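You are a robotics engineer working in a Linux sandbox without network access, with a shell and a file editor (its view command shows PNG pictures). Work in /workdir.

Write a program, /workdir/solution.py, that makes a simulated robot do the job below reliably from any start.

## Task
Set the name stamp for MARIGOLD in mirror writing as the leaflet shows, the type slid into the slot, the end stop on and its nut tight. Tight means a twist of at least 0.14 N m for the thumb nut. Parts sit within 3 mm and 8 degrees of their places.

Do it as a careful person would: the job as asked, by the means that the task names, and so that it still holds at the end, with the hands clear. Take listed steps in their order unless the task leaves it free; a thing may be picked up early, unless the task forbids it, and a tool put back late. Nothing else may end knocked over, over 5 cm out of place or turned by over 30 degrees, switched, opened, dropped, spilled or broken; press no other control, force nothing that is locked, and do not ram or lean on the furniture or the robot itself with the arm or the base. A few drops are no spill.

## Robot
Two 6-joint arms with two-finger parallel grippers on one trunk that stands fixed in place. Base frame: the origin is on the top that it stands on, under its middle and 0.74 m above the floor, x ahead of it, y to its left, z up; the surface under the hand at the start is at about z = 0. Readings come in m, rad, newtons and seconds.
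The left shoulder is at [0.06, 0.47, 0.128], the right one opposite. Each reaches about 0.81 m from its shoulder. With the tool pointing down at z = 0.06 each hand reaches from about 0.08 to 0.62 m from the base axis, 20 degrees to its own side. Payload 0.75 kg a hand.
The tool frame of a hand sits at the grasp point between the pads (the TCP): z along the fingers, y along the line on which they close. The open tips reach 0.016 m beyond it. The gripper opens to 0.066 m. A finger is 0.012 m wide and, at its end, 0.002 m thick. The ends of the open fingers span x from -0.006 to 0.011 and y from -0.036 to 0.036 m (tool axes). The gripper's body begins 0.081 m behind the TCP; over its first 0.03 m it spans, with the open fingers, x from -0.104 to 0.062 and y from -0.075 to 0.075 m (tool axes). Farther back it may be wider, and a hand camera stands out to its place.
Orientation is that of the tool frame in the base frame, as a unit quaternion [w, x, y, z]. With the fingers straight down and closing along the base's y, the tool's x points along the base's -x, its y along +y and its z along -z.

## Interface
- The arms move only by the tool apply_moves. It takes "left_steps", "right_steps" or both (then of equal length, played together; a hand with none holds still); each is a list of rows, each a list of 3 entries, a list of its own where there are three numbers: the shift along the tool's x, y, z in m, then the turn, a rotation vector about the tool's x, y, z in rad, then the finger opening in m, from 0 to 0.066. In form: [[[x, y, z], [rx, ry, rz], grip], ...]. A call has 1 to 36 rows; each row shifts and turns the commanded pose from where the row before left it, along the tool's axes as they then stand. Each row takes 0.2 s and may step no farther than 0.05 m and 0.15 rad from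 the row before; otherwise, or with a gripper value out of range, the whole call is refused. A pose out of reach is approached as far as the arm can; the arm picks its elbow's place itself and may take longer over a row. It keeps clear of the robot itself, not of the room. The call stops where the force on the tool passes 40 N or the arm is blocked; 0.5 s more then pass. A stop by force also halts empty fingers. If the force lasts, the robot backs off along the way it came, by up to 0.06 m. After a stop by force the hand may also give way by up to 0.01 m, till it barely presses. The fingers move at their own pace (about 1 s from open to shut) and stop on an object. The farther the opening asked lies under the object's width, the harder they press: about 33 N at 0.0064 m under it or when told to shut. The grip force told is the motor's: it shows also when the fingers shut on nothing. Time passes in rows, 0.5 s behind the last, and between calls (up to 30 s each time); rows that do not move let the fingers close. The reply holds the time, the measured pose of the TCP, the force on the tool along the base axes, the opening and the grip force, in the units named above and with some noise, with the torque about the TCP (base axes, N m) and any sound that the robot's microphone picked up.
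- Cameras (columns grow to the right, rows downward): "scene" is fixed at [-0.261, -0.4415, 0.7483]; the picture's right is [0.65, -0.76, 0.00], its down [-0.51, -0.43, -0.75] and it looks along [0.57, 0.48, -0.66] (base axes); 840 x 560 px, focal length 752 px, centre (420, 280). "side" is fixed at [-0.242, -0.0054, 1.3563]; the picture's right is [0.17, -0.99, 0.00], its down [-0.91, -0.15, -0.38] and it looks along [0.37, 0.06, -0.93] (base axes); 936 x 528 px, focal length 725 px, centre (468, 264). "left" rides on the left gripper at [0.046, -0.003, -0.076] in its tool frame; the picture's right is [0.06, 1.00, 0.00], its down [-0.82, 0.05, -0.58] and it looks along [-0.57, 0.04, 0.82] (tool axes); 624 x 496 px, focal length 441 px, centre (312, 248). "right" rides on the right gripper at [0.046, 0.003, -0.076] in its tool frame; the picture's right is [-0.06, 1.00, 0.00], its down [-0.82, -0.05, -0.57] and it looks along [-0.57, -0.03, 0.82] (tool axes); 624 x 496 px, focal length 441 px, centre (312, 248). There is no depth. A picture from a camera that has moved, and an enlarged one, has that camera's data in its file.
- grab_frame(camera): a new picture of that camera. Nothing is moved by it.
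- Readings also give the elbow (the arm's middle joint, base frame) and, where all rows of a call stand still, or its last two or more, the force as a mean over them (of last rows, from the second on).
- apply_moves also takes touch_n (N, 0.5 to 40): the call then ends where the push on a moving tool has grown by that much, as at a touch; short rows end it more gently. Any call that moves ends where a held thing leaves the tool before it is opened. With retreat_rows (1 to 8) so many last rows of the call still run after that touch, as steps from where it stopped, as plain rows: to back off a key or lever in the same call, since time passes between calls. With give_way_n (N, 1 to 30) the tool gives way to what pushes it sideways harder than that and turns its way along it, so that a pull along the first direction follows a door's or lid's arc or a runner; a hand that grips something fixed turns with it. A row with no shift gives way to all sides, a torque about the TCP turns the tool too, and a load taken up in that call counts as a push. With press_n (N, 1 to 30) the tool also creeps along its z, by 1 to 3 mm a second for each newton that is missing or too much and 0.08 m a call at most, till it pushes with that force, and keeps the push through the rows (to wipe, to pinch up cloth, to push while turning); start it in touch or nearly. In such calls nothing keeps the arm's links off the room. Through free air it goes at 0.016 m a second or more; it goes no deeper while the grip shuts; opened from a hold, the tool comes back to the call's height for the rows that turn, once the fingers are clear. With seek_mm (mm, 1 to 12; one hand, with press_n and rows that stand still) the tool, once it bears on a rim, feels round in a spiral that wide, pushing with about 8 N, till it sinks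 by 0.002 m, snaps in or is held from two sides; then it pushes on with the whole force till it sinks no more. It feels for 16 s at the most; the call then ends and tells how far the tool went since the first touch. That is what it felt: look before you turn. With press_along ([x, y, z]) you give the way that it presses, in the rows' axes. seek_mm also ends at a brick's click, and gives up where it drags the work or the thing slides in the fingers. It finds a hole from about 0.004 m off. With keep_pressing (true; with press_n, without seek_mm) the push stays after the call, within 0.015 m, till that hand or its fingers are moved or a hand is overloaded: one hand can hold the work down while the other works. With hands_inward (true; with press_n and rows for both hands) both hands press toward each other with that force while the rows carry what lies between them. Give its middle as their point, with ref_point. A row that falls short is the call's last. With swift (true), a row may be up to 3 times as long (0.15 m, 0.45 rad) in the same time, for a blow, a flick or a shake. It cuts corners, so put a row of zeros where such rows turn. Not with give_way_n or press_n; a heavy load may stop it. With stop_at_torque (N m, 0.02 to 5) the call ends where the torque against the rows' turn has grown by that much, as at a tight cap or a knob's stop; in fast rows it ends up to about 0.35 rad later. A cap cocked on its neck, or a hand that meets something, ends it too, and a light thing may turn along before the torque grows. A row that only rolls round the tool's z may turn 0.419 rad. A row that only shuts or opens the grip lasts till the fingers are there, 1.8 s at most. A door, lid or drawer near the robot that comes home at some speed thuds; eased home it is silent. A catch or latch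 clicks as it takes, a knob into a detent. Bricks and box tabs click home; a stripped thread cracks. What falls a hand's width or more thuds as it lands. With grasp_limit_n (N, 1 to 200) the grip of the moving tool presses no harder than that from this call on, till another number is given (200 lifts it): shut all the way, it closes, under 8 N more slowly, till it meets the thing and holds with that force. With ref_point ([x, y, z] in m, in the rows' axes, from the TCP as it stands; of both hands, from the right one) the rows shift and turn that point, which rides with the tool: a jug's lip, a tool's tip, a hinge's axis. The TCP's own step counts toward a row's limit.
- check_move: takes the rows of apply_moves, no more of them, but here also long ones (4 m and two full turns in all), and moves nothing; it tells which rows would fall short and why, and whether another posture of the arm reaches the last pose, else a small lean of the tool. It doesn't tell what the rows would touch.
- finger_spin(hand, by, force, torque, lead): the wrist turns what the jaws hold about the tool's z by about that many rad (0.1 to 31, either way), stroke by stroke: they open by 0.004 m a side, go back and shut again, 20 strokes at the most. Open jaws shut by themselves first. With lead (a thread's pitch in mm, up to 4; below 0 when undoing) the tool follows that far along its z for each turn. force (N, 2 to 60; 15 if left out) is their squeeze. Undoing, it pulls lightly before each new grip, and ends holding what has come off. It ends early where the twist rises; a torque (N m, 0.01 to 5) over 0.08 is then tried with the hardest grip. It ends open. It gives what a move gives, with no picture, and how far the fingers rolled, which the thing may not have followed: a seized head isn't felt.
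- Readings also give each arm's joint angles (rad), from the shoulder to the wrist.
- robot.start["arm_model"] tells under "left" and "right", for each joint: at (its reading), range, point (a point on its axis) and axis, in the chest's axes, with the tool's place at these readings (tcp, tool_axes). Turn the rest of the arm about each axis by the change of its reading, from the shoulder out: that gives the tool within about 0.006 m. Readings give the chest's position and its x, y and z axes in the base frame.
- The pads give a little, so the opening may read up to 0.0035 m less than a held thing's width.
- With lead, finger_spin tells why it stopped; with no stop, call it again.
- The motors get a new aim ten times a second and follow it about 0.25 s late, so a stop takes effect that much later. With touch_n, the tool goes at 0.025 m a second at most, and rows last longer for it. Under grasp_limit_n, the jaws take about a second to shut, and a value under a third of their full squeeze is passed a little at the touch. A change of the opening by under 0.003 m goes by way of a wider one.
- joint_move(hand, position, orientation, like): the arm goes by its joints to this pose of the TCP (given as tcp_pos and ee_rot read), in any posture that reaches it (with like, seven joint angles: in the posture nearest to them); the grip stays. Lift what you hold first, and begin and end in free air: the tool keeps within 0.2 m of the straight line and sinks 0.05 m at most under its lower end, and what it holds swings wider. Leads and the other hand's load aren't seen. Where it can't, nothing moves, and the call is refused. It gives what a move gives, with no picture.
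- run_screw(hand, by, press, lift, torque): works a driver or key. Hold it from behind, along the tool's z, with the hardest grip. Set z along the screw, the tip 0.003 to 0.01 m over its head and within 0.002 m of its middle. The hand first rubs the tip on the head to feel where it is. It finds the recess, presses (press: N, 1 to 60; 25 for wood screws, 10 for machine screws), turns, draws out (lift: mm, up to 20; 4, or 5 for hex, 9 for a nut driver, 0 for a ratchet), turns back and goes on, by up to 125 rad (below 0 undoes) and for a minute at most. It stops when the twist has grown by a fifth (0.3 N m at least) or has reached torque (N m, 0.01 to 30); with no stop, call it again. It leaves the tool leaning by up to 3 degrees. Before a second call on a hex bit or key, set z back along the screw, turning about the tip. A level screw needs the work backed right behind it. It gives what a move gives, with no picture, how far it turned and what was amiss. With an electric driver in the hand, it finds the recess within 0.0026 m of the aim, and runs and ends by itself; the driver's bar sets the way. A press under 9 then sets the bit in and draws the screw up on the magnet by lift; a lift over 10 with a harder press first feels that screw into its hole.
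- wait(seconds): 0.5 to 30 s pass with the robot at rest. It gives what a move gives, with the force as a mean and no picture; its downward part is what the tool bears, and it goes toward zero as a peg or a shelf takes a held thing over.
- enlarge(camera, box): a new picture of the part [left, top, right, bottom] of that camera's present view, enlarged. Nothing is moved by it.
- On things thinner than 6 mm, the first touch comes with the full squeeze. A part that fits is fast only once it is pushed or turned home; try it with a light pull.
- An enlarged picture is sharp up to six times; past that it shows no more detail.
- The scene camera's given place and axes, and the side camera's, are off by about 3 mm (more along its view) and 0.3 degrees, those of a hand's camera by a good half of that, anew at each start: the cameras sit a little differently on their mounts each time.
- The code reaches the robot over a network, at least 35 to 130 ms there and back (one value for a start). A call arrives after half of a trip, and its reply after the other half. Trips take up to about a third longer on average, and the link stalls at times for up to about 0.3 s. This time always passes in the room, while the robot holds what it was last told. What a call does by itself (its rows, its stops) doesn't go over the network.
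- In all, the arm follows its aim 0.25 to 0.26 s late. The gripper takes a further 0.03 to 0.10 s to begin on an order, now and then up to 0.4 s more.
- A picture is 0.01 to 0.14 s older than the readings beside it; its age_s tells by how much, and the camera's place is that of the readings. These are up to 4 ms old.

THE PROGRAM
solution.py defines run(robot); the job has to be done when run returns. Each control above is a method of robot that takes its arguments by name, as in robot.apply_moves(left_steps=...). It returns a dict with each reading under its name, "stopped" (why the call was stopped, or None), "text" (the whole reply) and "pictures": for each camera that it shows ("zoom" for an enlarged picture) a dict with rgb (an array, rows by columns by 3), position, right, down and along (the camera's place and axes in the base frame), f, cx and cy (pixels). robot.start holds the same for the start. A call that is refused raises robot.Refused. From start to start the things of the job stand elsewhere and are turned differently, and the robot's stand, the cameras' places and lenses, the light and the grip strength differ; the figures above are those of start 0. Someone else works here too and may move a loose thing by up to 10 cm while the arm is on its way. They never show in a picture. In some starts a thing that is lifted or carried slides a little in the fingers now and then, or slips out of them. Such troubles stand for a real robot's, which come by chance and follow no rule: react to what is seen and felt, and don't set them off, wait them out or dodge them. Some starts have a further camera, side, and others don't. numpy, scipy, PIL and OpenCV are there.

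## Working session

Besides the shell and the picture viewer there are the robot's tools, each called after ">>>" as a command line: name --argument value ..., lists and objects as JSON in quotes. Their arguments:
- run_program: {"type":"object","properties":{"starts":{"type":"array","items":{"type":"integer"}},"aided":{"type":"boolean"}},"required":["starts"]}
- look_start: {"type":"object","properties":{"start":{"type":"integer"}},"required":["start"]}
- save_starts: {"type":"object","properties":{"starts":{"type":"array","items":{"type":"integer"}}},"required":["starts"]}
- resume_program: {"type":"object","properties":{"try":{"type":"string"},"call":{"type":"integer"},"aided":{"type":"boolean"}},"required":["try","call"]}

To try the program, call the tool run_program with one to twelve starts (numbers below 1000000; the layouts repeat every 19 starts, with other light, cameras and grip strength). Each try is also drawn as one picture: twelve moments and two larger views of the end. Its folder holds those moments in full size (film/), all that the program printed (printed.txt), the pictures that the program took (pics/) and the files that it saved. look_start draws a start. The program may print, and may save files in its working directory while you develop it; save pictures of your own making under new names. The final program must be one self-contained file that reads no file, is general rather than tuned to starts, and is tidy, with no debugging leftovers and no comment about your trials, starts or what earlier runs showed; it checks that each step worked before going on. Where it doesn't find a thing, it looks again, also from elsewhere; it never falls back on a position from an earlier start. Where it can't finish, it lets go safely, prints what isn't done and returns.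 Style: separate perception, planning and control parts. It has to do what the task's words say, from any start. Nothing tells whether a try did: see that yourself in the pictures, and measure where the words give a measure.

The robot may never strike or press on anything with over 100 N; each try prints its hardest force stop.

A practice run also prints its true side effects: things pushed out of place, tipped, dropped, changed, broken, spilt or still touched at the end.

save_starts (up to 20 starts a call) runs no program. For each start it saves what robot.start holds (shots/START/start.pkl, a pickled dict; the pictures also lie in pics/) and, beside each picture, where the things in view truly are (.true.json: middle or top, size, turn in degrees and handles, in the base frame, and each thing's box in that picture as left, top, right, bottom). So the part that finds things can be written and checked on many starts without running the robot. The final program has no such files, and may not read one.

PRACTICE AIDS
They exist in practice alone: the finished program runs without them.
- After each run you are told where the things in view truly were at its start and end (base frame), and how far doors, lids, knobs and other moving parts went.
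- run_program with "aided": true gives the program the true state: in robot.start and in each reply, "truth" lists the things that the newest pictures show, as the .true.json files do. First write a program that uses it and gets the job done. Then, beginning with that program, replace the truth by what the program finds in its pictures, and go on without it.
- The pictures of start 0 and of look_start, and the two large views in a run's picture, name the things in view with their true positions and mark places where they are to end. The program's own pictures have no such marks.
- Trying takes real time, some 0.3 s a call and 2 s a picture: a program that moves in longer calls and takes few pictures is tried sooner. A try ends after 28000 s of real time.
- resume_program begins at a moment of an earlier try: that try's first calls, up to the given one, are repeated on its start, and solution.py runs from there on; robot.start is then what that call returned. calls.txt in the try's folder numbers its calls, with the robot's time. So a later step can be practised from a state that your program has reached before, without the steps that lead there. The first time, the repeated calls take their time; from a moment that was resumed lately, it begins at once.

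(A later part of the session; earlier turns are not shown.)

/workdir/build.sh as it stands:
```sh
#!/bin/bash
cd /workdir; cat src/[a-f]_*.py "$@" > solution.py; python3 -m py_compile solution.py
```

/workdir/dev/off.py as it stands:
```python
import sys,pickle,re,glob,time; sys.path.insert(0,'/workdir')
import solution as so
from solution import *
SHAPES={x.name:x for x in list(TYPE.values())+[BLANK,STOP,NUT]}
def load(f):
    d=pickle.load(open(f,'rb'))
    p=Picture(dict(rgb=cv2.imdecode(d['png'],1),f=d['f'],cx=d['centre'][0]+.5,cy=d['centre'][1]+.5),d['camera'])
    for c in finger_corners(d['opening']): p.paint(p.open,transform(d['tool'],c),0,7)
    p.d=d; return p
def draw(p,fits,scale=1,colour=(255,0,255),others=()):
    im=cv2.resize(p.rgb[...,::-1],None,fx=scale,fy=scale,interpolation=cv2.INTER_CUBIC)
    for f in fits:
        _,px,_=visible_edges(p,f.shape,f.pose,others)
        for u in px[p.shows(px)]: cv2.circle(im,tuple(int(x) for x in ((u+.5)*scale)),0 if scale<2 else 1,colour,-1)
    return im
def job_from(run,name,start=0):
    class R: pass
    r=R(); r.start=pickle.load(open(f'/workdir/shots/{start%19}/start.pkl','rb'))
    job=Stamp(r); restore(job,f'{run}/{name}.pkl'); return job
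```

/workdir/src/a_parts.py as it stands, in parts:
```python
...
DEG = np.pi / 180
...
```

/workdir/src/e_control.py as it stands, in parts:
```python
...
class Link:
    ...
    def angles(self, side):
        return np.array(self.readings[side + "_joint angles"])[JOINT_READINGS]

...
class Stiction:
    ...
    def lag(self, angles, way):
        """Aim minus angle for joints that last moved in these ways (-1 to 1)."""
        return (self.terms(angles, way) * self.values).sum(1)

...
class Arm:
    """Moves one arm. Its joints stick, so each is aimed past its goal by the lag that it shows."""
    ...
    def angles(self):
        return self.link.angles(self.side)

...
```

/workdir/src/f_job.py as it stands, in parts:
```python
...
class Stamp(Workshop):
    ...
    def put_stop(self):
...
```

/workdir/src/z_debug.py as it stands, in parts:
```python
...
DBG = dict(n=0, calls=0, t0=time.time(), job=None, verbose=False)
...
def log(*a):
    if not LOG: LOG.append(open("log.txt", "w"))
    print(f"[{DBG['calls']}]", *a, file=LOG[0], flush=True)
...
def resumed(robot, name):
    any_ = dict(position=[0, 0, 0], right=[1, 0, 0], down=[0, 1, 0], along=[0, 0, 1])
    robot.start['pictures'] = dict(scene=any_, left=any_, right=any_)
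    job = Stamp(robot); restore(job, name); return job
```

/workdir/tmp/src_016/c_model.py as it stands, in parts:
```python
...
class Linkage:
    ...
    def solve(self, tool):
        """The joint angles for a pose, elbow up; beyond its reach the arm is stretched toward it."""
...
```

```bash
cd /workdir && sed -n '/STEP tighten_nut/,$p' runs/020_start101/log.txt | cut -c1-170 | tail -42; sed -n 505,527p runs/020_start101/calls.txt; cat src/x6.py src/x5.py | head -50
```

```text
[449]   take thumb nut at [190.   0.   0.] -91 right tilt 0 x [-1.  0.]  open 44 cost 0.0 goal [0. 0.]
[452]       take p167 thumb nut 0.82 1.00 [ 0.4 -0.3  1. ] [-0.  0. -0.]
[454]       grip p168 thumb nut 0.86 1.00 [0.1 0.5 0.8] [ 0.  -0.1  0. ]
[456]       grip p169 thumb nut 0.84 1.00 [ 0.1 -0.3 -0.4] [ 0.  -0.1  0. ]
[469]       settle by lower_into from [-0.  1. -0.] [ 0.1 -0.2 -0.2] n=5 to [-0.3 -0.1  0.3] [-0.1 -0.3  0. ]
[472]     lowered [ 0.3  0.1 -2.3] [-0.3 -0.3 -0. ]
[474]       roll 5.66 twist 0.01 op 18.6 grip 32.9
[477]       regrip_nut p175 thumb nut 0.80 1.00 [ 0.4 -0.2 -2.4] [-0.3  0.1 -0. ]
[478]     nut at 29.6 tips [ 0.8 -0.6  5.7]
[479]       roll 5.70 twist 0.03 op 18.6 grip 33.4
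[482]       holder_in p176 holder 0.80 0.27 [-0.3 -0.6  0.6] [-0.  -0.6  0.3]
[482]       regrip_nut p176 thumb nut 0.80 1.00 [ 0.4 -0.2 -0.9] [-0.2  0.1 -0. ]
[483]     nut at 28.7 tips [-0.2  0.1  7.7]
[484]       roll 5.70 twist 0.02 op 18.5 grip 32.9
[487]       regrip_nut p177 thumb nut 0.80 1.00 [ 0.3 -0.3 -1. ] [-0.1  0.1 -0. ]
[490]     nut at 27.7 tips [-0.2 -0.3  7.3]
[491]       roll 5.70 twist 0.03 op 18.7 grip 32.9
[494]       regrip_nut p178 thumb nut 0.76 1.00 [ 0.5 -0.1 -0.5] [-0.   0.1 -0. ]
[495]     nut at 27.2 tips [ 0.7 -1.   4.9]
[496]       roll 5.70 twist 0.07 op 18.8 grip 33.0
[499]       regrip_nut p179 thumb nut 0.77 1.00 [ 0.5 -0.2 -1. ] [-0.2  0.1 -0. ]
[500]     nut at 26.2 tips [ 0.4 -0.9  5.3]
[501]       roll 5.70 twist 0.06 op 18.9 grip 33.0
[504]       regrip_nut p180 thumb nut 0.78 1.00 [ 0.5 -0.2 -0.7] [-0.1  0.1 -0. ]
[505]     nut at 25.5 tips [ 0.8 -1.6  5. ]
[506] STOPPED apply_moves stopped in row 16 (right hand): the torque grew by the amount asked; the commanded pose is now the measured one
[507] MISHAP in send stopped in row 16 (right hand): the torque grew by the amount asked; the commanded pose is now the measured one
[510]       holder_in p181 holder 0.80 0.26 [-0.6 -0.1  0.5] [-0.1 -0.7  0.3]
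[510]       regrip_nut p181 thumb nut 0.78 1.00 [ 0.4 -0.5 -0.9] [-0.1  0.1 -0. ]
[511]     nut at 24.5 tips [ 0.1 -0.4  5. ]
[512]       roll 0.04 twist 0.23 op 18.9 grip 33.3
[513]       roll 0.04 twist 0.23 op 18.9 grip 33.1
[514]       roll 0.04 twist 0.20 op 18.9 grip 32.6
[515]       roll 0.04 twist 0.18 op 18.9 grip 32.7
[516]       roll 0.04 twist 0.15 op 18.8 grip 33.3
[517]       roll 0.04 twist 0.15 op 18.8 grip 32.9
[518]       roll 0.04 twist 0.10 op 18.7 grip 32.8
[519]       roll 0.04 twist 0.12 op 18.6 grip 33.2
[520]       roll 0.04 twist 0.18 op 18.5 grip 32.7
[521]       roll 0.04 twist 0.23 op 18.5 grip 32.9
[522]       roll 0.04 twist 0.24 op 18.5 grip 32.4
[523]       roll 0.04 twist 0.27 op 18.6 grip 33.4
505 905.6 s apply_moves
506 910.1 s apply_moves
507 910.9 s joint_move
508 911.9 s apply_moves
509 914.6 s apply_moves
510 914.7 s grab_frame
511 916.0 s apply_moves
512 917.0 s apply_moves
513 918.0 s apply_moves
514 919.0 s apply_moves
515 919.9 s apply_moves
516 920.9 s apply_moves
517 921.9 s apply_moves
518 922.8 s apply_moves
519 923.8 s apply_moves
520 924.7 s apply_moves
521 925.7 s apply_moves
522 926.7 s apply_moves
523 927.6 s apply_moves
524 928.6 s apply_moves
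525 930.7 s apply_moves
526 937.6 s apply_moves
def run(robot):
    S = 'right'
    def go(d, n=1, still=2, grip=0, **k):
        r = robot.apply_moves(right_steps=[[[0, 0, 0], [0, 0, d], grip]] * n + [[[0, 0, 0], [0, 0, 0], grip]] * still, **k)
        extra = [l for l in r['text'].split('\n') if l and not l.startswith(('t:', 'left', 'right', 'chest'))]
        log(f"d {d} at {r[S + '_joint angles'][6]:.3f} M", r[S + '_moment'], 'F', r[S + '_wrist_force'], 'op', r[S + '_opening'], r[S + '_gripper_force'], r['stopped'], extra)
        return r
    r = go(0); log(sorted(r))
    for i in range(45): go(.02)
    for i in range(5): go(.1)
    for i in range(12): go(-.02)
def run(robot):
    job = resumed(robot, '/workdir/runs/012_start6/onstud.pkl'); DBG['verbose'] = True
    arm = job.arms['right']; S = arm.side
    def roll(to, pace, **k):
        n = int(np.ceil(abs(to - arm.aim[5]) / pace)); d = (to - arm.aim[5]) / n
        r = job.link.call('apply_moves', **{S + '_steps': [[[0, 0, 0], [0, 0, d], arm.grip / 1000]] * n}, **k)
        arm.aim = np.r_[arm.aim[:5], to]
        log(f"roll to {to:.2f} at {arm.angles[5]:.3f} M", r[S + '_moment'], 'F', r[S + '_wrist_force'], 'op', r[S + '_opening'], r[S + '_gripper_force'], r['stopped'], 't', r['t'])
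        return r['stopped']
    def where():
        p = arm.look(); H = job.holder_in(p)
        f = locate(p, NUT, [H @ pose((STUD, 0, z)) for z in (24, 27, 30)], 4, belief((1, 1, 3), (1, 1, 1)), grain=.4)
        t = inverse(f.pose) @ arm.tool
        log('nut', round(f.score, 2), transform(inverse(H), f.pose[:3, 3]).round(2).tolist(), 'tip', transform(t, (0, 0, 15.5)).round(2).tolist(), 'axis', t[:2, 2] / DEG)
        return f, H
    arm.grip = 0
    stopped = roll(2.85, .4, stop_at_torque=.15)
    for stroke in range(16):
        if stopped: break
        where()
        arm.set_grip(28)
        roll(-2.85, .41)
        f, H = where()
        goal = H @ inverse(H) @ f.pose
        R = (inverse(H) @ arm.tool); yaw = np.arctan2(-R[1, 0], -R[0, 0])
        goal = pose(f.pose[:3, 3]) @ pose((0,0,0), Rotation.from_matrix(H[:3,:3]).as_rotvec()) @ pose((0, 0, 5.5)) @ pointing(yaw, 0)
        arm.settle(goal, pose((0, 0, 15.5)), (.6, .6, 1.5), (1.2, 1.2, 10), 4)
        arm.set_grip(0)
        stopped = roll(2.85, .4, stop_at_torque=.15)
    for _ in range(2):
        r = job.link.call('wait', seconds=.5); log(r[S + '_moment'], arm.angles)
    where(); checkpoint(job, 'seated')
```

```bash
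cd /workdir && sed -n '/STEP put_stop/,/STEP tighten/p' runs/020_start108/log.txt | grep -v inspect | cut -c1-190 | head -70
```

```text
[379] STEP put_stop
[379]   take end stop at [221.2 356.1   0.1] 21 left tilt 10 x [-1.  0.]  open 50 cost 0.2 goal [83.1  0. ]
[382]       take p131 end stop 0.86 1.00 [-0.5 -0.6  0.4] [ 0.  -0.  -0.5]
[384]       grip p132 end stop 0.81 1.00 [ 0.6 -0.1  0.2] [-0.1 -0.1  0.1]
[388]       grip p133 end stop 0.83 1.00 [-0.3  0.2  0.2] [-0.1  0.   0.1]
[394]       load p134 0.87 0.82 [-0.   0.1 -0.2] [ 2.1  0.1 -0.6] 
[404]       settle by lower_into from [ 1.3  3.7 -0.3] [-0.  -1.   0.1] n=5 to [0.5 0.6 0.7] [-0.6 -0.6  0. ]
[410]       settle by lower_into from [1.2 0.8 0.2] [-0.5 -1.1  0. ] n=5 to [6.9 1.3 0.8] [-1.2 -1.   0.5]
[416]       settle by lower_into from [ 5.3  1.  -0.1] [-1.  -1.1  0.4] n=5 to [ 1.1 -1.4 -2.4] [-1.2 -0.5  0.1]
[418]       load p139 0.83 0.79 [ 0.1  0.1 -6.4] [ -0.1 -10.5   0.7] MOVED
[418] MISHAP in lower_into the end stop has swung in the hand
[418]   RECOVER
[420]   put down [190.   0.   0.] -90
[427]   LOOK FOR end stop [190.    0.    8.8] 130
[452]     fallen? end stop ['p151', 'p152', 'p153'] at [185.7  -7.6   8.9] leaning False 7s 0.90 [185.3  -7.3   9. ] up [0. 0. 1.] | 0.63 [184.6  -6.6   4.1] up [-0.2  0.  -1. ] | 0.55 [185.
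[452]   now known [(array([185.3,  -7.3,   9. ]), array([0., 0., 1.]))]
[452]   take end stop at [185.4  -7.3   0.2] -92 left tilt 0 x [-1.  0.]  open 50 cost 0.0 goal [83.1  0. ]
[456]       take p154 end stop 0.14 1.00 [-0.3  0.2 -0.1] [-0.  -0.   0.2]
[456]   take FAILED
[456]   LOOK FOR end stop [185.3  -7.3   9. ] 130
[471]     fallen? end stop ['p159', 'p160', 'p161'] at [130.5  56.7   8.6] leaning False 6s 0.88 [129.8  57.4   9. ] up [-0.  0.  1.] | 0.62 [129.2  59.1   4.7] up [-0.2  0.  -1. ] | 0.61 [1
[471]   now known [(array([129.8,  57.4,   9. ]), array([-0.,  0.,  1.]))]
[471]   take end stop at [129.8  57.5   0.2] -76 left tilt 0 x [-1.  0.]  open 50 cost 0.0 goal [83.1  0. ]
[473]       take p162 end stop 0.92 1.00 [ 0.4  0.6 -0.5] [-0.1  0.  -0.1]
[475]       grip p163 end stop 0.88 1.00 [-0.  -0.5  0.9] [-0.2  0.3  0. ]
[477]       grip p164 end stop 0.86 1.00 [0.2 0.1 0.1] [ 0. -0.  0.]
[492]       load p169 0.85 0.87 [-1.8  0.1 -5.9] [ -0.4 -12.2   0.4] MOVED
[492] MISHAP in lower_into the end stop has swung in the hand
[492]   RECOVER
[494]   put down [190.   0.   0.] -90
[501]   LOOK FOR end stop [190.    0.    8.8] 130
[518]     fallen? end stop ['p177', 'p178', 'p179'] at [186.6  -6.4   8.9] leaning False 8s 0.90 [186.5  -6.2   9. ] up [0. 0. 1.] | 0.64 [185.9  -4.2   4.3] up [-0.2  0.  -1. ] | 0.62 [185.
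[518]   now known [(array([186.5,  -6.2,   9. ]), array([0., 0., 1.]))]
[518]   take end stop at [186.6  -6.2   0.2] -92 left tilt 0 x [-1.  0.]  open 50 cost 0.0 goal [83.1  0. ]
[522]       take p180 end stop 0.89 1.00 [ 0.5 -0.3  0.4] [ 0.1 -0.   0.1]
[524]       grip p181 end stop 0.86 1.00 [ 0.4 -0.1  0.5] [ 0.   0.2 -0.1]
[526]       grip p182 end stop 0.82 1.00 [-0.3  0.1 -0.6] [0.1 0.1 0.1]
[543]       settle by lower_into from [ 0.4 -0.8 -1.8] [-1.1 -1.9 -0.2] n=5 to [ 0.2  0.1 -1.7] [-1.9 -1.4  0.3]
[549]       settle by lower_into from [ 0.1  0.5 -2.1] [-1.8 -1.4  0. ] n=5 to [ 0.7 -0.6  3. ] [-2.3 -1.7  0.3]
[551]       load p188 0.80 0.83 [-1.6  0.2 -3.6] [ 0.6 -8.3 -0.1] MOVED
[560]       settle by lower_into from [3.4 3.5 2.7] [-0.3 -0.6  0.6] n=5 to [ 0.8 -0.3 -1.8] [-1.3 -0.5 -0. ]
[566]       settle by lower_into from [ 0.7 -0.7 -2. ] [-1.4 -0.8 -0. ] n=5 to [-0.3  0.4 -0.8] [-1.4 -1.1  0.1]
[572]       settle by lower_into from [ 0.4  0.8 -0.9] [-1.5 -0.3  0. ] n=5 to [ 0.9  0.4 -1.4] [-1.3 -0.9  0.3]
[574]       load p193 0.89 0.81 [-0.5  0.3 -3.8] [ 0.5 -6.5 -0.5] MOVED
[574] MISHAP in lower_into the end stop has swung in the hand
[574]   RECOVER
[576]   put down [190.   0.   0.] -90
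[583]   LOOK FOR end stop [190.    0.    8.8] 130
[600]     fallen? end stop ['p201', 'p202', 'p203'] at [187.4  -5.4   8.9] leaning False 6s 0.90 [186.3  -5.1   9. ] up [0. 0. 1.] | 0.63 [185.6  -4.5   4. ] up [-0.2  0.  -1. ] | 0.56 [186.
[600]   now known [(array([186.3,  -5.1,   9. ]), array([0., 0., 1.]))]
[600]   take end stop at [186.4  -5.1   0.2] -90 left tilt 0 x [-1.  0.]  open 50 cost 0.0 goal [83.1  0. ]
[604]       take p204 end stop 0.89 1.00 [-0.2  0.3 -0.4] [ 0.2  0.  -0.1]
[606]       grip p205 end stop 0.87 1.00 [ 0.4 -0.3  0.4] [ 0.1  0.1 -0. ]
[608]       grip p206 end stop 0.82 1.00 [-0.7 -0.4  0.4] [0.1 0.1 0. ]
[620]       settle by lower_into from [2.8 1.9 1.7] [-0.2 -0.5  0.4] n=5 to [ 2.6  1.  -2.9] [-0.8 -0.4  0.1]
[626]       settle by lower_into from [ 2.4  0.5 -1.9] [-1.  -0.3  0.1] n=5 to [ 2.2 -0.4  1.4] [-1.8 -0.9  0.2]
[632]       settle by lower_into from [ 2.7 -0.4  1.3] [-1.9 -1.1  0.3] n=5 to [ 0.6  0.4 -0.8] [-1.7 -0.9  0.2]
[634]       load p212 0.82 0.81 [-1.3 -0.3 -2.5] [ 0.4 -6.   0.4] MOVED
[643]       settle by lower_into from [3.7 3.6 2.6] [-0.6 -1.4  0.7] n=5 to [ 1.8 -0.3  2.4] [-1.9 -1.6  0.4]
[649]       settle by lower_into from [ 1.6 -1.3  3. ] [-2.1 -2.   0.2] n=5 to [0.5 1.8 0. ] [-2.4 -1.2  0.4]
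[655]       settle by lower_into from [ 0.9  2.2 -0.4] [-2.3 -1.4  0.4] n=5 to [-0.6  0.2 -0.8] [-2.3 -1.5  0.2]
[657]       load p217 0.85 0.85 [-0.5  0.1 -4.2] [-0.8 -7.4 -0.5] MOVED
[657] MISHAP in lower_into the end stop has swung in the hand
[657]   RECOVER
[659]   put down [190.   0.   0.] -90
[666]   LOOK FOR end stop [190.    0.    8.8] 130
[681]     fallen? end stop ['p224', 'p225', 'p226'] at [184.7  -5.5   8.8] leaning False 7s 0.90 [185.1  -4.7   9. ] up [0. 0. 1.] | 0.89 [185.   -4.7   9. ] up [-0.  0.  1.] | 0.63 [184.2  
[681]   now known [(array([185.1,  -4.7,   9. ]), array([0., 0., 1.]))]
[681]   take end stop at [185.1  -4.7   0.2] -90 left tilt 0 x [-1.  0.]  open 50 cost 0.0 goal [83.1  0. ]
[685]       take p227 end stop 0.90 1.00 [ 0.8 -0.9  0.3] [ 0.1  0.1 -0.1]
```

```bash
cd /workdir && python3 tmp/crop.py tmp/m.png 4 "(150,0,470,260)" 1.5 runs/020_start108/p13[4-9].jpg runs/020_start108/p16[6-9].jpg runs/020_start108/p18[4-9].jpg; cat tmp/crop.py | head -20
```

```text
import sys; sys.path.insert(0,'/workdir/dev')
from off import *
out=sys.argv[1]; cols=int(sys.argv[2]); tiles=[]
box=eval(sys.argv[3]); sc=float(sys.argv[4])
for f in sys.argv[5:]:
    if f.endswith('.jpg'): im=cv2.imread(f)
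    else: im=cv2.imdecode(pickle.load(open(f,'rb'))['png'],1)[...,::-1]
    im=cv2.resize(im[box[1]:box[3],box[0]:box[2]],None,fx=sc,fy=sc,interpolation=cv2.INTER_CUBIC)
    cv2.putText(im,f.replace('runs/',''),(4,14),0,.45,(0,255,255),1); tiles.append(im)
while len(tiles)%cols: tiles.append(tiles[0]*0)
cv2.imwrite(out,np.vstack([np.hstack(tiles[i:i+cols]) for i in range(0,len(tiles),cols)]))
```

View /workdir/tmp/m.png

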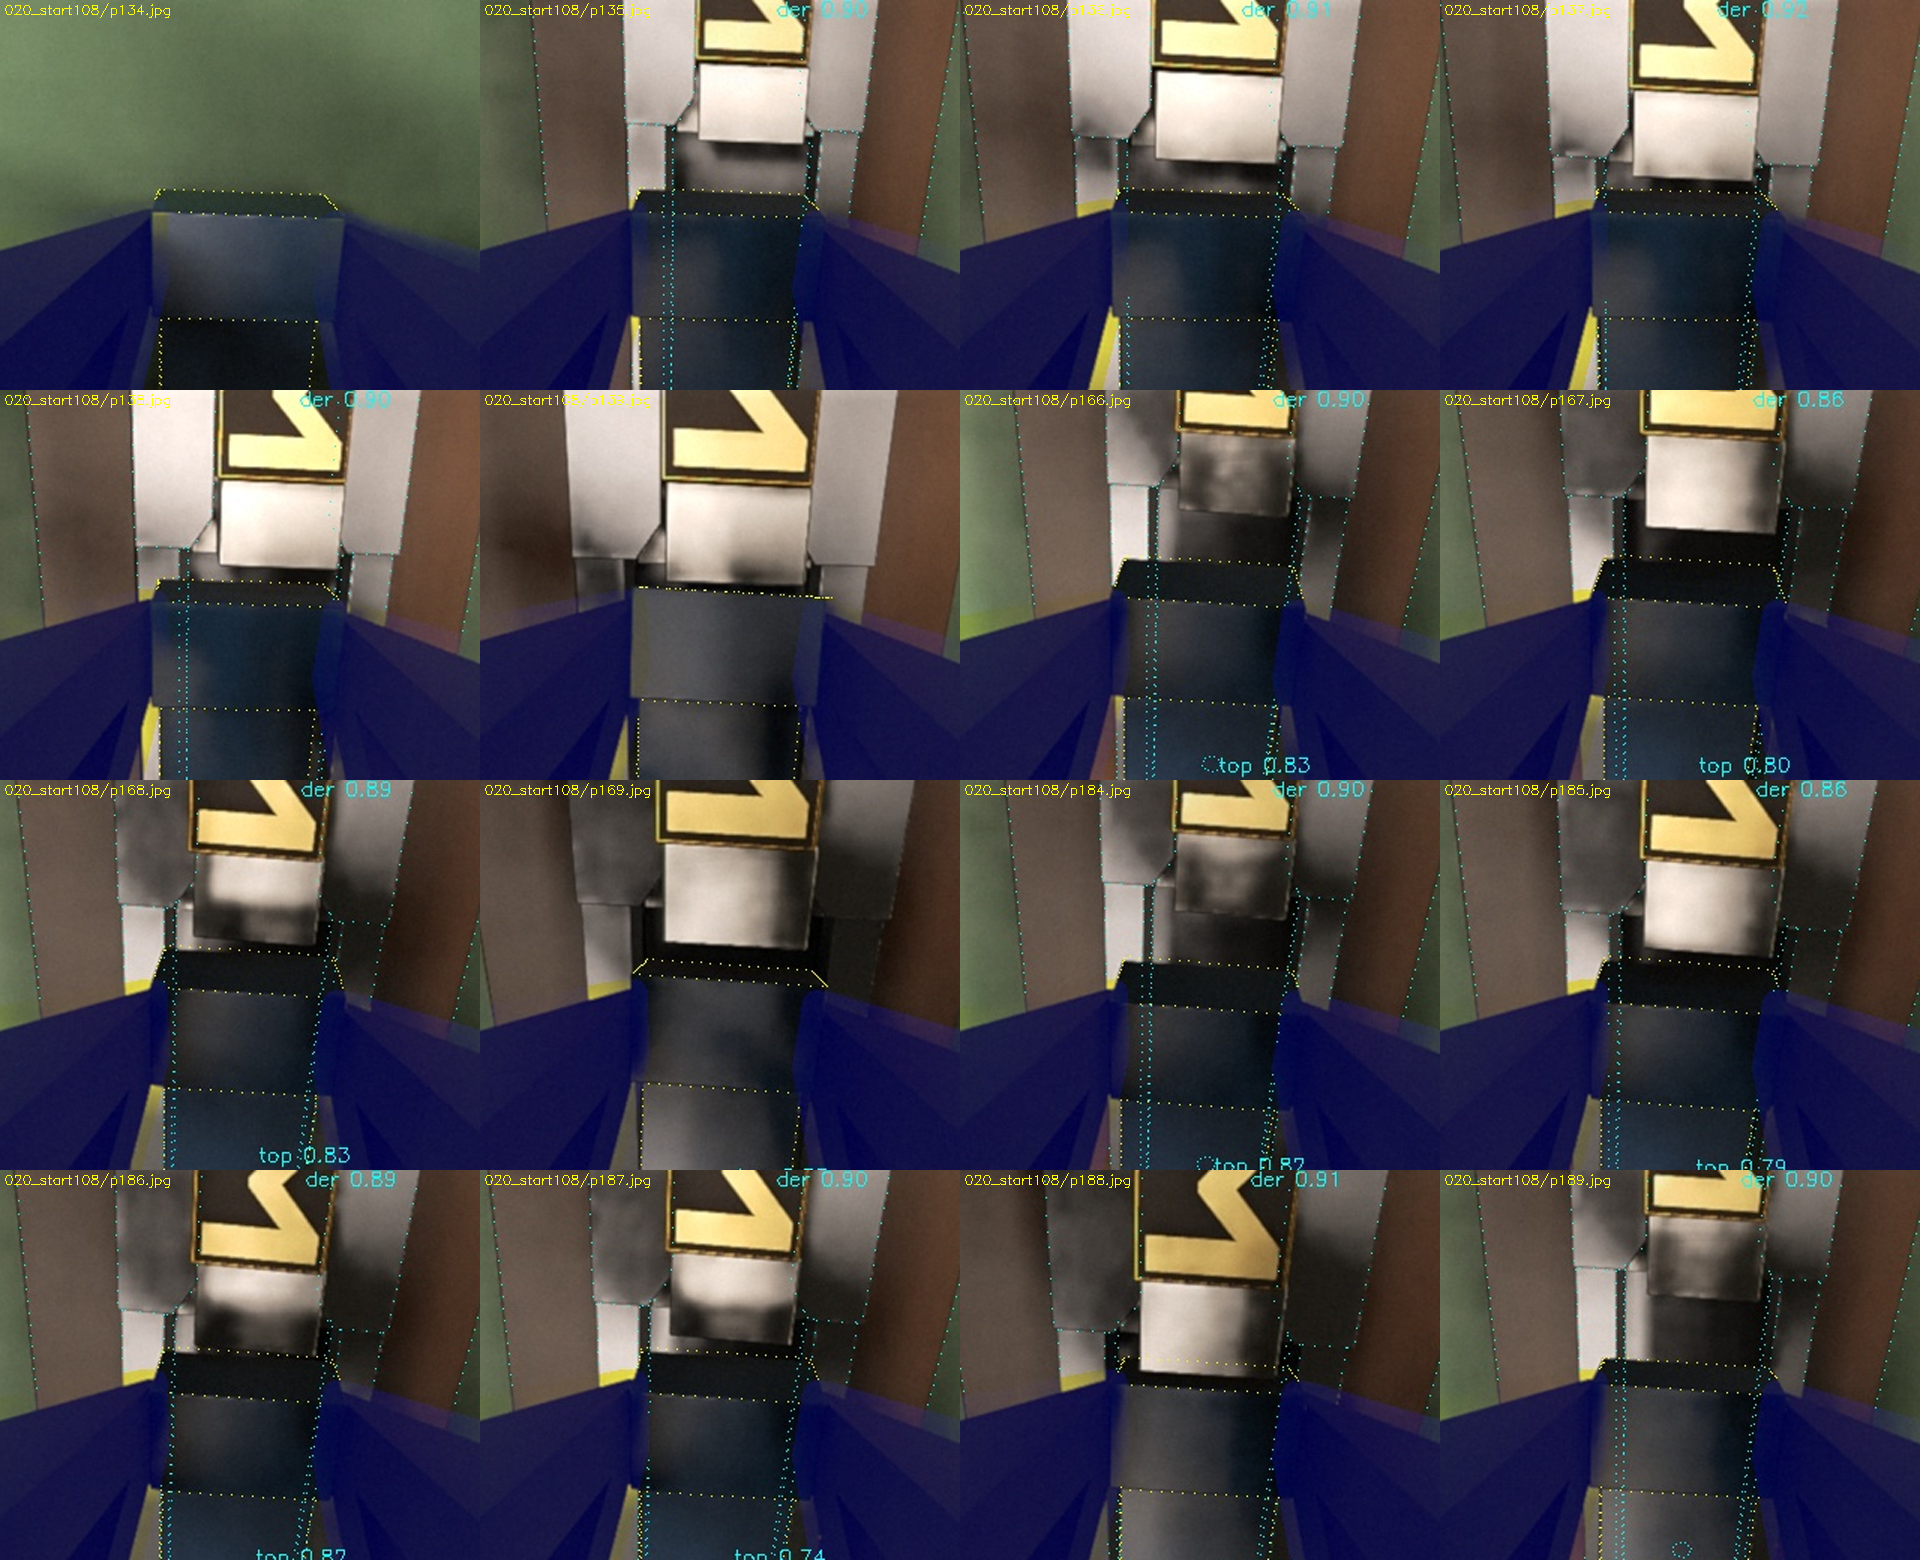

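```bash
cd /workdir && python3 tmp/crop.py tmp/m.png 5 "(190,90,430,496)" 1.3 runs/020_start108/p13[89].jpg runs/020_start108/p16[89].jpg runs/020_start108/p18[78].jpg runs/020_start108/p19[23].jpg runs/020_start108/p21[12].jpg
```

```text
(no output)
```

View /workdir/tmp/m.png

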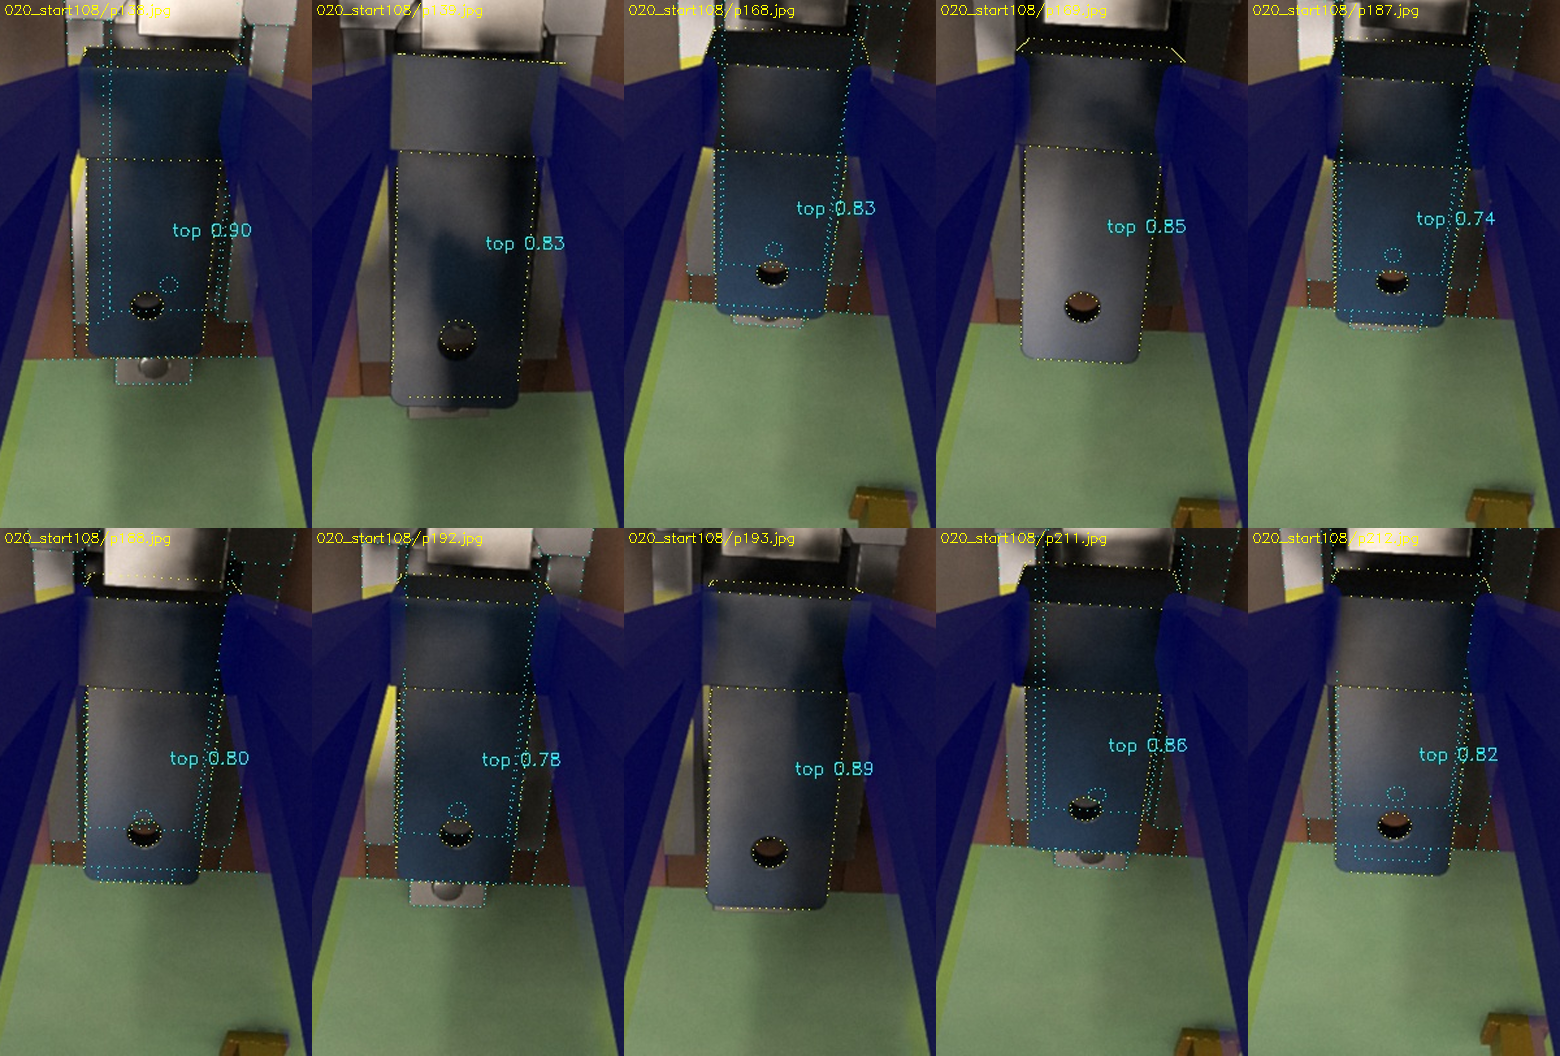

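```bash
cd /workdir && cat > src/x9.py <<'E'
def _m(v): return '[' + ' '.join(f"{1000 * x:5.1f}" for x in v) + ']'
_nudge = Arm.nudge
def nudge(self, error, point, scale):
    a0, m0 = self.angles, self.aim.copy(); e = np.linalg.solve(scale, error)
    _nudge(self, error, point, scale)
    log('        nudge e', e[:3], e[3:] / DEG, 'lag0', _m(m0 - a0), 'daim', _m(self.aim - m0), 'moved', _m(self.angles - a0))
Arm.nudge = nudge
_follow = Arm.follow
def follow(self, postures, *a, **k):
    a0, m0 = self.angles, self.aim.copy()
    try: _follow(self, postures, *a, **k)
    finally: log('        follow want', _m(postures[-1] - a0), 'lag0', _m(m0 - a0), 'lag1', _m(self.aim - self.angles), 'short', _m(postures[-1] - self.angles))
Arm.follow = follow
def run(robot):
    job = resumed(robot, '/workdir/runs/020_start108/at_put_stop.pkl'); DBG['verbose'] = True
    a = job.arms['left']; log('model lag +', _m(a.stiction.lag(a.angles, 1)), '-', _m(a.stiction.lag(a.angles, -1)))
    try: job.put_stop()
    except Mishap: pass
    log('angles', a.angles.round(2).tolist(), 'model lag +', _m(a.stiction.lag(a.angles, 1)), '-', _m(a.stiction.lag(a.angles, -1)))
E
./build.sh src/z_debug.py src/x9.py; ls runs/020_start108/at_*; grep -n "STEP put_stop" runs/020_start108/log.txt
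```

```text
runs/020_start108/at_put_stop.pkl
runs/020_start108/at_set_type0.pkl
runs/020_start108/at_set_type1.pkl
runs/020_start108/at_set_type2.pkl
runs/020_start108/at_set_type3.pkl
runs/020_start108/at_set_type4.pkl
runs/020_start108/at_set_type5.pkl
runs/020_start108/at_set_type6.pkl
runs/020_start108/at_set_type7.pkl
runs/020_start108/at_set_type8.pkl
runs/020_start108/at_set_type9.pkl
runs/020_start108/at_tighten_nut.pkl
102:[379] STEP put_stop
```

>>> resume_program --try "020_start108" --call 379

```text
start 108: the program ran to its end; ended at 688 s after 44 calls; force stops 0; side effects: none; picture: runs/021_start108/film.png
truly, at the start (base frame, m): blank spacer middle [0.207, 0.119, 0.011], turned -106.0 degrees; letter d type middle [0.128, 0.003, 0.013], turned 133.0 degrees; letter l type middle [0.349, 0.436, 0.013], turned -72.0 degrees; letter o type middle [0.236, -0.153, 0.013], turned -130.0 degrees; letter g type middle [0.347, 0.338, 0.013], turned 44.0 degrees; letter i type middle [0.312, -0.084, 0.013], turned 129.0 degrees; letter r type middle [0.017, 0.222, 0.013], turned 113.0 degrees; letter a type middle [0.096, -0.047, 0.013], turned -22.0 degrees; letter m type middle [0.424, 0.193, 0.013], turned -88.0 degrees; blank spacer middle [0.34, -0.187, 0.011], turned -152.0 degrees; end stop middle [0.224, 0.355, 0.01], turned 21.0 degrees; thumb nut middle [0.162, 0.121, 0.007], turned 83.0 degrees; type holder middle [0.335, 0.12, 0.021], turned -90.0 degrees; letter n type middle [0.39, -0.14, 0.013], turned -94.0 degrees; letter e type middle [0.39, 0.38, 0.013], turned -87.0 degrees; pattern card middle [0.56, -0.043, 0.076], turned -73.0 degrees
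truly, at the end (base frame, m): blank spacer middle [0.335, 0.224, 0.031], turned 90.0 degrees; letter d type middle [0.335, 0.21, 0.033], turned -90.0 degrees; letter l type middle [0.335, 0.194, 0.033], turned -90.0 degrees; letter o type middle [0.336, 0.178, 0.033], turned 90.0 degrees; letter g type middle [0.335, 0.16, 0.033], turned -90.0 degrees; letter i type middle [0.335, 0.145, 0.033], turned -90.0 degrees; letter r type middle [0.335, 0.132, 0.033], turned -90.0 degrees; letter a type middle [0.335, 0.115, 0.033], turned -90.0 degrees; letter m type middle [0.335, 0.095, 0.033], turned -90.0 degrees; blank spacer middle [0.336, 0.079, 0.031], turned 90.0 degrees; end stop middle [0.335, 0.037, 0.03], turned -90.0 degrees; thumb nut middle [0.162, 0.121, 0.007], turned 83.0 degrees; type holder middle [0.335, 0.12, 0.021], turned -90.0 degrees; letter n type middle [0.39, -0.14, 0.013], turned -94.0 degrees; buckle middle [0.225, -0.348, 0.016], turned -90.0 degrees; pattern card middle [0.56, -0.043, 0.076], turned -73.0 degrees
```

```bash
cd /workdir && cut -c1-230 runs/021_start108/log.txt | tail -48
```

```text
[389]         nudge e [-0.7  3.5  2.2] [-1.1 -0.3  0.6] lag0 [-20.8 -37.6   2.3  -1.5   4.0 -12.1] daim [  6.1   3.6  -6.7  -9.3   9.3  16.2] moved [  2.0   1.0  -7.0  -7.0   9.0  11.0]
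[390]         nudge e [-1.7  3.4  1. ] [-1.5 -0.4  0.4] lag0 [-16.7 -35.0   2.6  -3.8   4.3  -6.9] daim [  2.6   2.3   5.5  -5.0   7.4   0.0] moved [  0.0   0.0  -2.0  -2.0   7.0  -2.0]
[391]         nudge e [-1.2  2.9  0.4] [-1.7 -0.6  0.6] lag0 [-14.2 -32.7  10.0  -6.8   4.7  -4.9] daim [  0.1   0.6   1.3  -4.2   4.7   8.6] moved [  0.0   0.0   2.0  -5.0   9.0   5.0]
[392]         nudge e [0.8 0.7 0.6] [-2.2 -1.   0.6] lag0 [-14.1 -32.1   9.3  -6.0   0.4  -1.3] daim [  0.4  -0.1   0.0  -1.7  -5.4   0.0] moved [  2.0   2.0   0.0  -5.0   0.0   7.0]
[393]         nudge e [0.8 0.1 1.1] [-2.5 -1.   0.5] lag0 [-15.7 -34.2   9.3  -2.7  -5.0  -8.3] daim [  2.2   1.4 -13.9   0.0   0.0   0.0] moved [  0.0   0.0  -3.0   0.0  -5.0  -5.0]
[393]       settle by grip from [2.3 3.4 3.7] [-0.6 -0.7  0.5] n=6 to [-1.2  1.4  0.7] [-2.2 -0.6  0.8]
[395]       load p004 0.85 0.86 [0.2 0.3 0.2] [ 1.1  0.  -0.5] 
[396]         follow want [  0.0 -118.1 -70.2 -15.9 187.5  30.1] lag0 [-14.5 -34.8   4.4  -2.7  -1.0  -3.3] lag1 [-17.4 -43.4  -8.3  -6.0  11.9  -0.7] short [-13.0 -22.1  -1.2  -3.9   9.5  -4.9]
[396]       glide by retreat err [1.9 2.4 4.7] [-0.4 -0.7  0.3] F [ 0.7 -0.4 -7.3]
[397]         follow want [419.4 919.3 -1347.2 -235.0 416.3 -1428.5] lag0 [-17.4 -43.4  -8.3  -6.0  11.9  -0.7] lag1 [ -2.3 -45.7  21.1 -13.5 -12.1   4.6] short [ -5.6 -26.7  28.8 -10.0 -14.7   8.5]
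[398]       load p005 0.82 0.86 [-0.  -0.1 -0. ] [ 0.9 -0.   0.2] 
[398]       holder_in p005 holder 0.92 0.26 [ 0.4  0.5 -1.2] [-0.2  0.3 -0. ]
[399]         follow want [ -4.1 -17.5  80.3 -18.0 -83.6  19.7] lag0 [ -2.3 -45.7  21.1 -13.5 -12.1   4.6] lag1 [ -8.4 -72.0  31.5  -8.8 -14.3   9.8] short [ -4.1 -17.5  22.3  -5.0  -8.6   5.7]
[399]       glide by lower_into err [0.9 4.3 2.7] [-0.1 -0.4  0.4] F [  6.9 -11.5  -3. ]
[400]       load p006 0.83 0.86 [ 0. -0. -0.] [ 0.2 -0.  -0.1] 
[400]       holder_in p006 holder 0.90 0.26 [ 0.4  0.9 -1. ] [-0.1  0.3  0. ]
[401]         nudge e [1.5 4.6 1.7] [ 0.1 -0.6  0.4] lag0 [ -8.4 -72.0  31.5  -8.8 -14.3   9.8] daim [ -2.0   0.0   0.0  -6.1  29.5   2.2] moved [  0.0  -2.0   0.0  -3.0  30.0   2.0]
[402]         nudge e [ 3.9 -1.3  0.8] [-1.4 -1.2  0.1] lag0 [-10.5 -70.0  31.5 -11.9 -14.8  10.0] daim [ -1.6   0.0   0.0  -4.9  -9.8   2.0] moved [ -1.0   0.0   0.0  -7.0  -7.0   5.0]
[403]         nudge e [ 1.2 -1.   0.7] [-1.2 -0.6 -0.1] lag0 [-11.0 -70.0  31.5  -9.8 -17.5   7.1] daim [  0.0   0.0   0.0  -0.9  -3.3   0.0] moved [  0.0   0.0   0.0   0.0   0.0   0.0]
[404]         nudge e [ 1.2 -1.   0.7] [-1.2 -0.6 -0.1] lag0 [-11.0 -70.0  31.5 -10.7 -20.8   7.1] daim [  0.0   0.0   0.0  -0.9   0.0   0.0] moved [  0.0   0.0   0.0   0.0   0.0   0.0]
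[405]         nudge e [ 1.2 -1.   0.7] [-1.2 -0.6 -0.1] lag0 [-11.0 -70.0  31.5 -11.6 -20.8   7.1] daim [  0.0   0.0   0.0  -0.9   0.0   0.0] moved [  0.0  -2.0   0.0   0.0   0.0   0.0]
[405]       settle by lower_into from [1.5 4.6 1.7] [ 0.1 -0.6  0.4] n=5 to [ 1.1 -0.8 -0.3] [-1.1 -0.5 -0.1]
[406]       load p007 0.83 0.86 [ 0. -0. -0.] [ 0.1 -0.   0.1] 
[406]       holder_in p007 holder 0.94 0.26 [ 0.3  0.2 -0.2] [-0.3  0.3  0. ]
[407]         nudge e [ 1.1 -1.4  0.7] [-1.3 -0.7 -0. ] lag0 [-11.0 -68.0  31.5 -12.5 -20.8   7.1] daim [  0.0   0.0   0.0   0.0  -1.4   0.0] moved [  0.0   0.0   0.0   0.0   0.0   0.0]
[408]         nudge e [ 1.1 -1.4  0.7] [-1.3 -0.7 -0. ] lag0 [-11.0 -68.0  31.5 -12.5 -22.2   7.1] daim [  0.0   0.0   0.0   0.0   0.0   0.0] moved [  0.0   0.0   0.0   0.0   0.0   0.0]
[409]         nudge e [ 1.1 -1.4  0.7] [-1.3 -0.7 -0. ] lag0 [-11.0 -68.0  31.5 -12.5 -22.2   7.1] daim [  0.0   0.0   0.0   0.0   0.0   0.0] moved [  0.0   0.0   0.0   0.0   0.0   0.0]
[410]         nudge e [ 1.1 -1.4  0.7] [-1.3 -0.7 -0. ] lag0 [-11.0 -68.0  31.5 -12.5 -22.2   7.1] daim [  0.0   0.0   0.0   0.0   0.0   0.0] moved [  0.0  -2.0   0.0   0.0   0.0   0.0]
[411]         nudge e [ 1.  -1.3 -0.4] [-1.2 -0.6 -0. ] lag0 [-11.0 -66.0  31.5 -12.5 -22.2   7.1] daim [  0.0   0.0   0.0   0.0   0.9   0.0] moved [  0.0   0.0   0.0   0.0  -3.0   0.0]
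[411]       settle by lower_into from [ 1.1 -1.4  0.7] [-1.3 -0.7 -0. ] n=5 to [ 0.7 -0.7 -0.4] [-1.  -0.5 -0. ]
[412]       load p008 0.77 0.86 [0.  0.1 0.1] [-0.7  0.1 -0.2] 
[412]       holder_in p008 holder 0.94 0.24 [-0.   0.1 -0.2] [-0.2  0.3 -0. ]
[413]         nudge e [ 0.1 -0.8 -0.3] [-1.   0.2 -0.1] lag0 [-11.0 -66.0  31.5 -12.5 -18.3   7.1] daim [  0.0   0.0   0.0  15.5   0.8 -11.6] moved [  0.0   0.0   2.0   9.0  -2.0 -10.0]
[414]         nudge e [2.3 0.1 0.3] [-0.8 -0.4  0.3] lag0 [-11.0 -66.0  29.5  -6.0 -15.5   5.5] daim [ -1.6   0.0   0.0  -2.0  -3.0   2.6] moved [  0.0   0.0   3.0   0.0  -4.0   0.0]
[415]         nudge e [2.3 0.1 1.2] [-0.7 -0.3  0.4] lag0 [-12.7 -66.0  26.5  -8.1 -14.6   8.1] daim [ -1.6   0.0   0.0  -2.0  -3.2   2.8] moved [ -2.0   0.0   0.0  -2.0   0.0   3.0]
[416]         nudge e [ 0.9 -0.7  1.2] [-0.8 -0.2  0.1] lag0 [-12.3 -66.0  26.5  -8.1 -17.8   7.9] daim [  0.0   0.0   0.0   0.0  -0.8   0.8] moved [  0.0  -1.0   0.0   0.0  -8.0   4.0]
[417]         nudge e [-0.2  0.9  0.6] [-0.3  0.1 -0.1] lag0 [-12.3 -65.0  26.5  -8.1 -10.6   4.7] daim [  0.0   0.0   0.0   0.0  14.9  -8.7] moved [ -2.0   0.0   2.0   0.0  12.0  -4.0]
[417]       settle by lower_into from [ 0.1 -0.8 -0.3] [-1.   0.2 -0.1] n=5 to [ 0.7 -2.4  1.2] [-1.  -0.4 -0. ]
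[418]         follow want [ -0.2  10.3  36.1   2.9 -65.1   5.1] lag0 [-10.3 -65.0  24.5  -8.1  -7.6   0.0] lag1 [ -2.6 -31.5  36.7  -3.0 -34.0   5.4] short [  1.8 -11.7  27.1  -4.1 -28.1   1.1]
[418]       glide by lower_into err [-0.7  0.8 -2. ] [-0.5 -0.5 -0.3] F [ 2.  -0.7 15.2]
[419]       load p009 0.83 0.83 [-0.1  0.  -0.3] [ 0.1 -0.6  0. ] 
[419]       holder_in p009 holder 0.91 0.29 [ 0.6  0.5 -0.7] [-0.3  0.3  0.1]
[419]     lowered [ 1.1 -0.2  0.5] [-0.7 -0.1  0.1]
[422]         follow want [  8.3  -9.8 -133.0   1.9 143.1  -5.9] lag0 [ -6.6 -40.0  17.2  -4.4 -13.9   5.3] lag1 [ -5.6 -62.9  11.7  -3.4  -5.7  -2.5] short [ -8.7  -9.8  19.0  -4.1  -7.9   1.1]
[422]       glide by retreat err [ 3.2  4.9 -0.3] [ 0.2 -0.2  0.5] F [-0.6  1.7 -4. ]
[423]       holder_in p010 holder 0.84 0.45 [ 0.1  0.  -1.3] [-0.2  0.5 -0. ]
[423]       note_last p010 end stop 0.92 1.00 [-0.4 -0.1 -1.4] [-0.2 -1.1 -0.3]
[423] angles [1.06, 0.68, 1.0, -0.11, 1.58, -0.48] model lag + [  3.1 -20.2   9.5   1.2   2.0   4.3] - [ -4.4 -56.7  -6.9  -3.9  -5.9  -3.6]
```

```bash
cd /workdir && cat > tmp/t3.py <<'E'
import pickle,numpy as np,matplotlib; matplotlib.use('Agg')
import matplotlib.pyplot as plt
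runs=['020_start108','020_start103','020_start104']
fig,ax=plt.subplots(len(runs)*2,6,figsize=(22,15))
for r,run in enumerate(runs):
    S=pickle.load(open(f'/workdir/runs/{run}/lags.pkl','rb'))
    for k,left in enumerate((True,False)):
        s=[x for x in S if x[0]==left]
        A=np.array([x[1] for x in s]);W=np.array([x[2] for x in s]);L=1000*(np.array([x[3] for x in s])-A);P=1000*np.array([x[5] for x in s]);G=np.array([x[4] for x in s])
        for j in range(6):
            a=ax[2*r+k,j]; X=G[:,j] if j==1 else A[:,j]
            for w,c in((1,'r'),(-1,'b')):
                m=W[:,j]==w; a.plot(X[m],L[m,j],c+'.'); a.plot(X[m],P[m,j],c+'_',alpha=.3)
            a.set_title(f"{run} {'L' if left else 'R'} j{j}",fontsize=9)
plt.tight_layout(); plt.savefig('/workdir/tmp/m.png',dpi=80)
E
python3 tmp/t3.py
```

```text
Traceback (most recent call last):
  File "/workdir/tmp/t3.py", line 1, in <module>
    import pickle,numpy as np,matplotlib; matplotlib.use('Agg')
    ^^^^^^^^^^^^^^^^^^^^^^^^^^^^^^^^^^^^
ModuleNotFoundError: No module named 'matplotlib'
```

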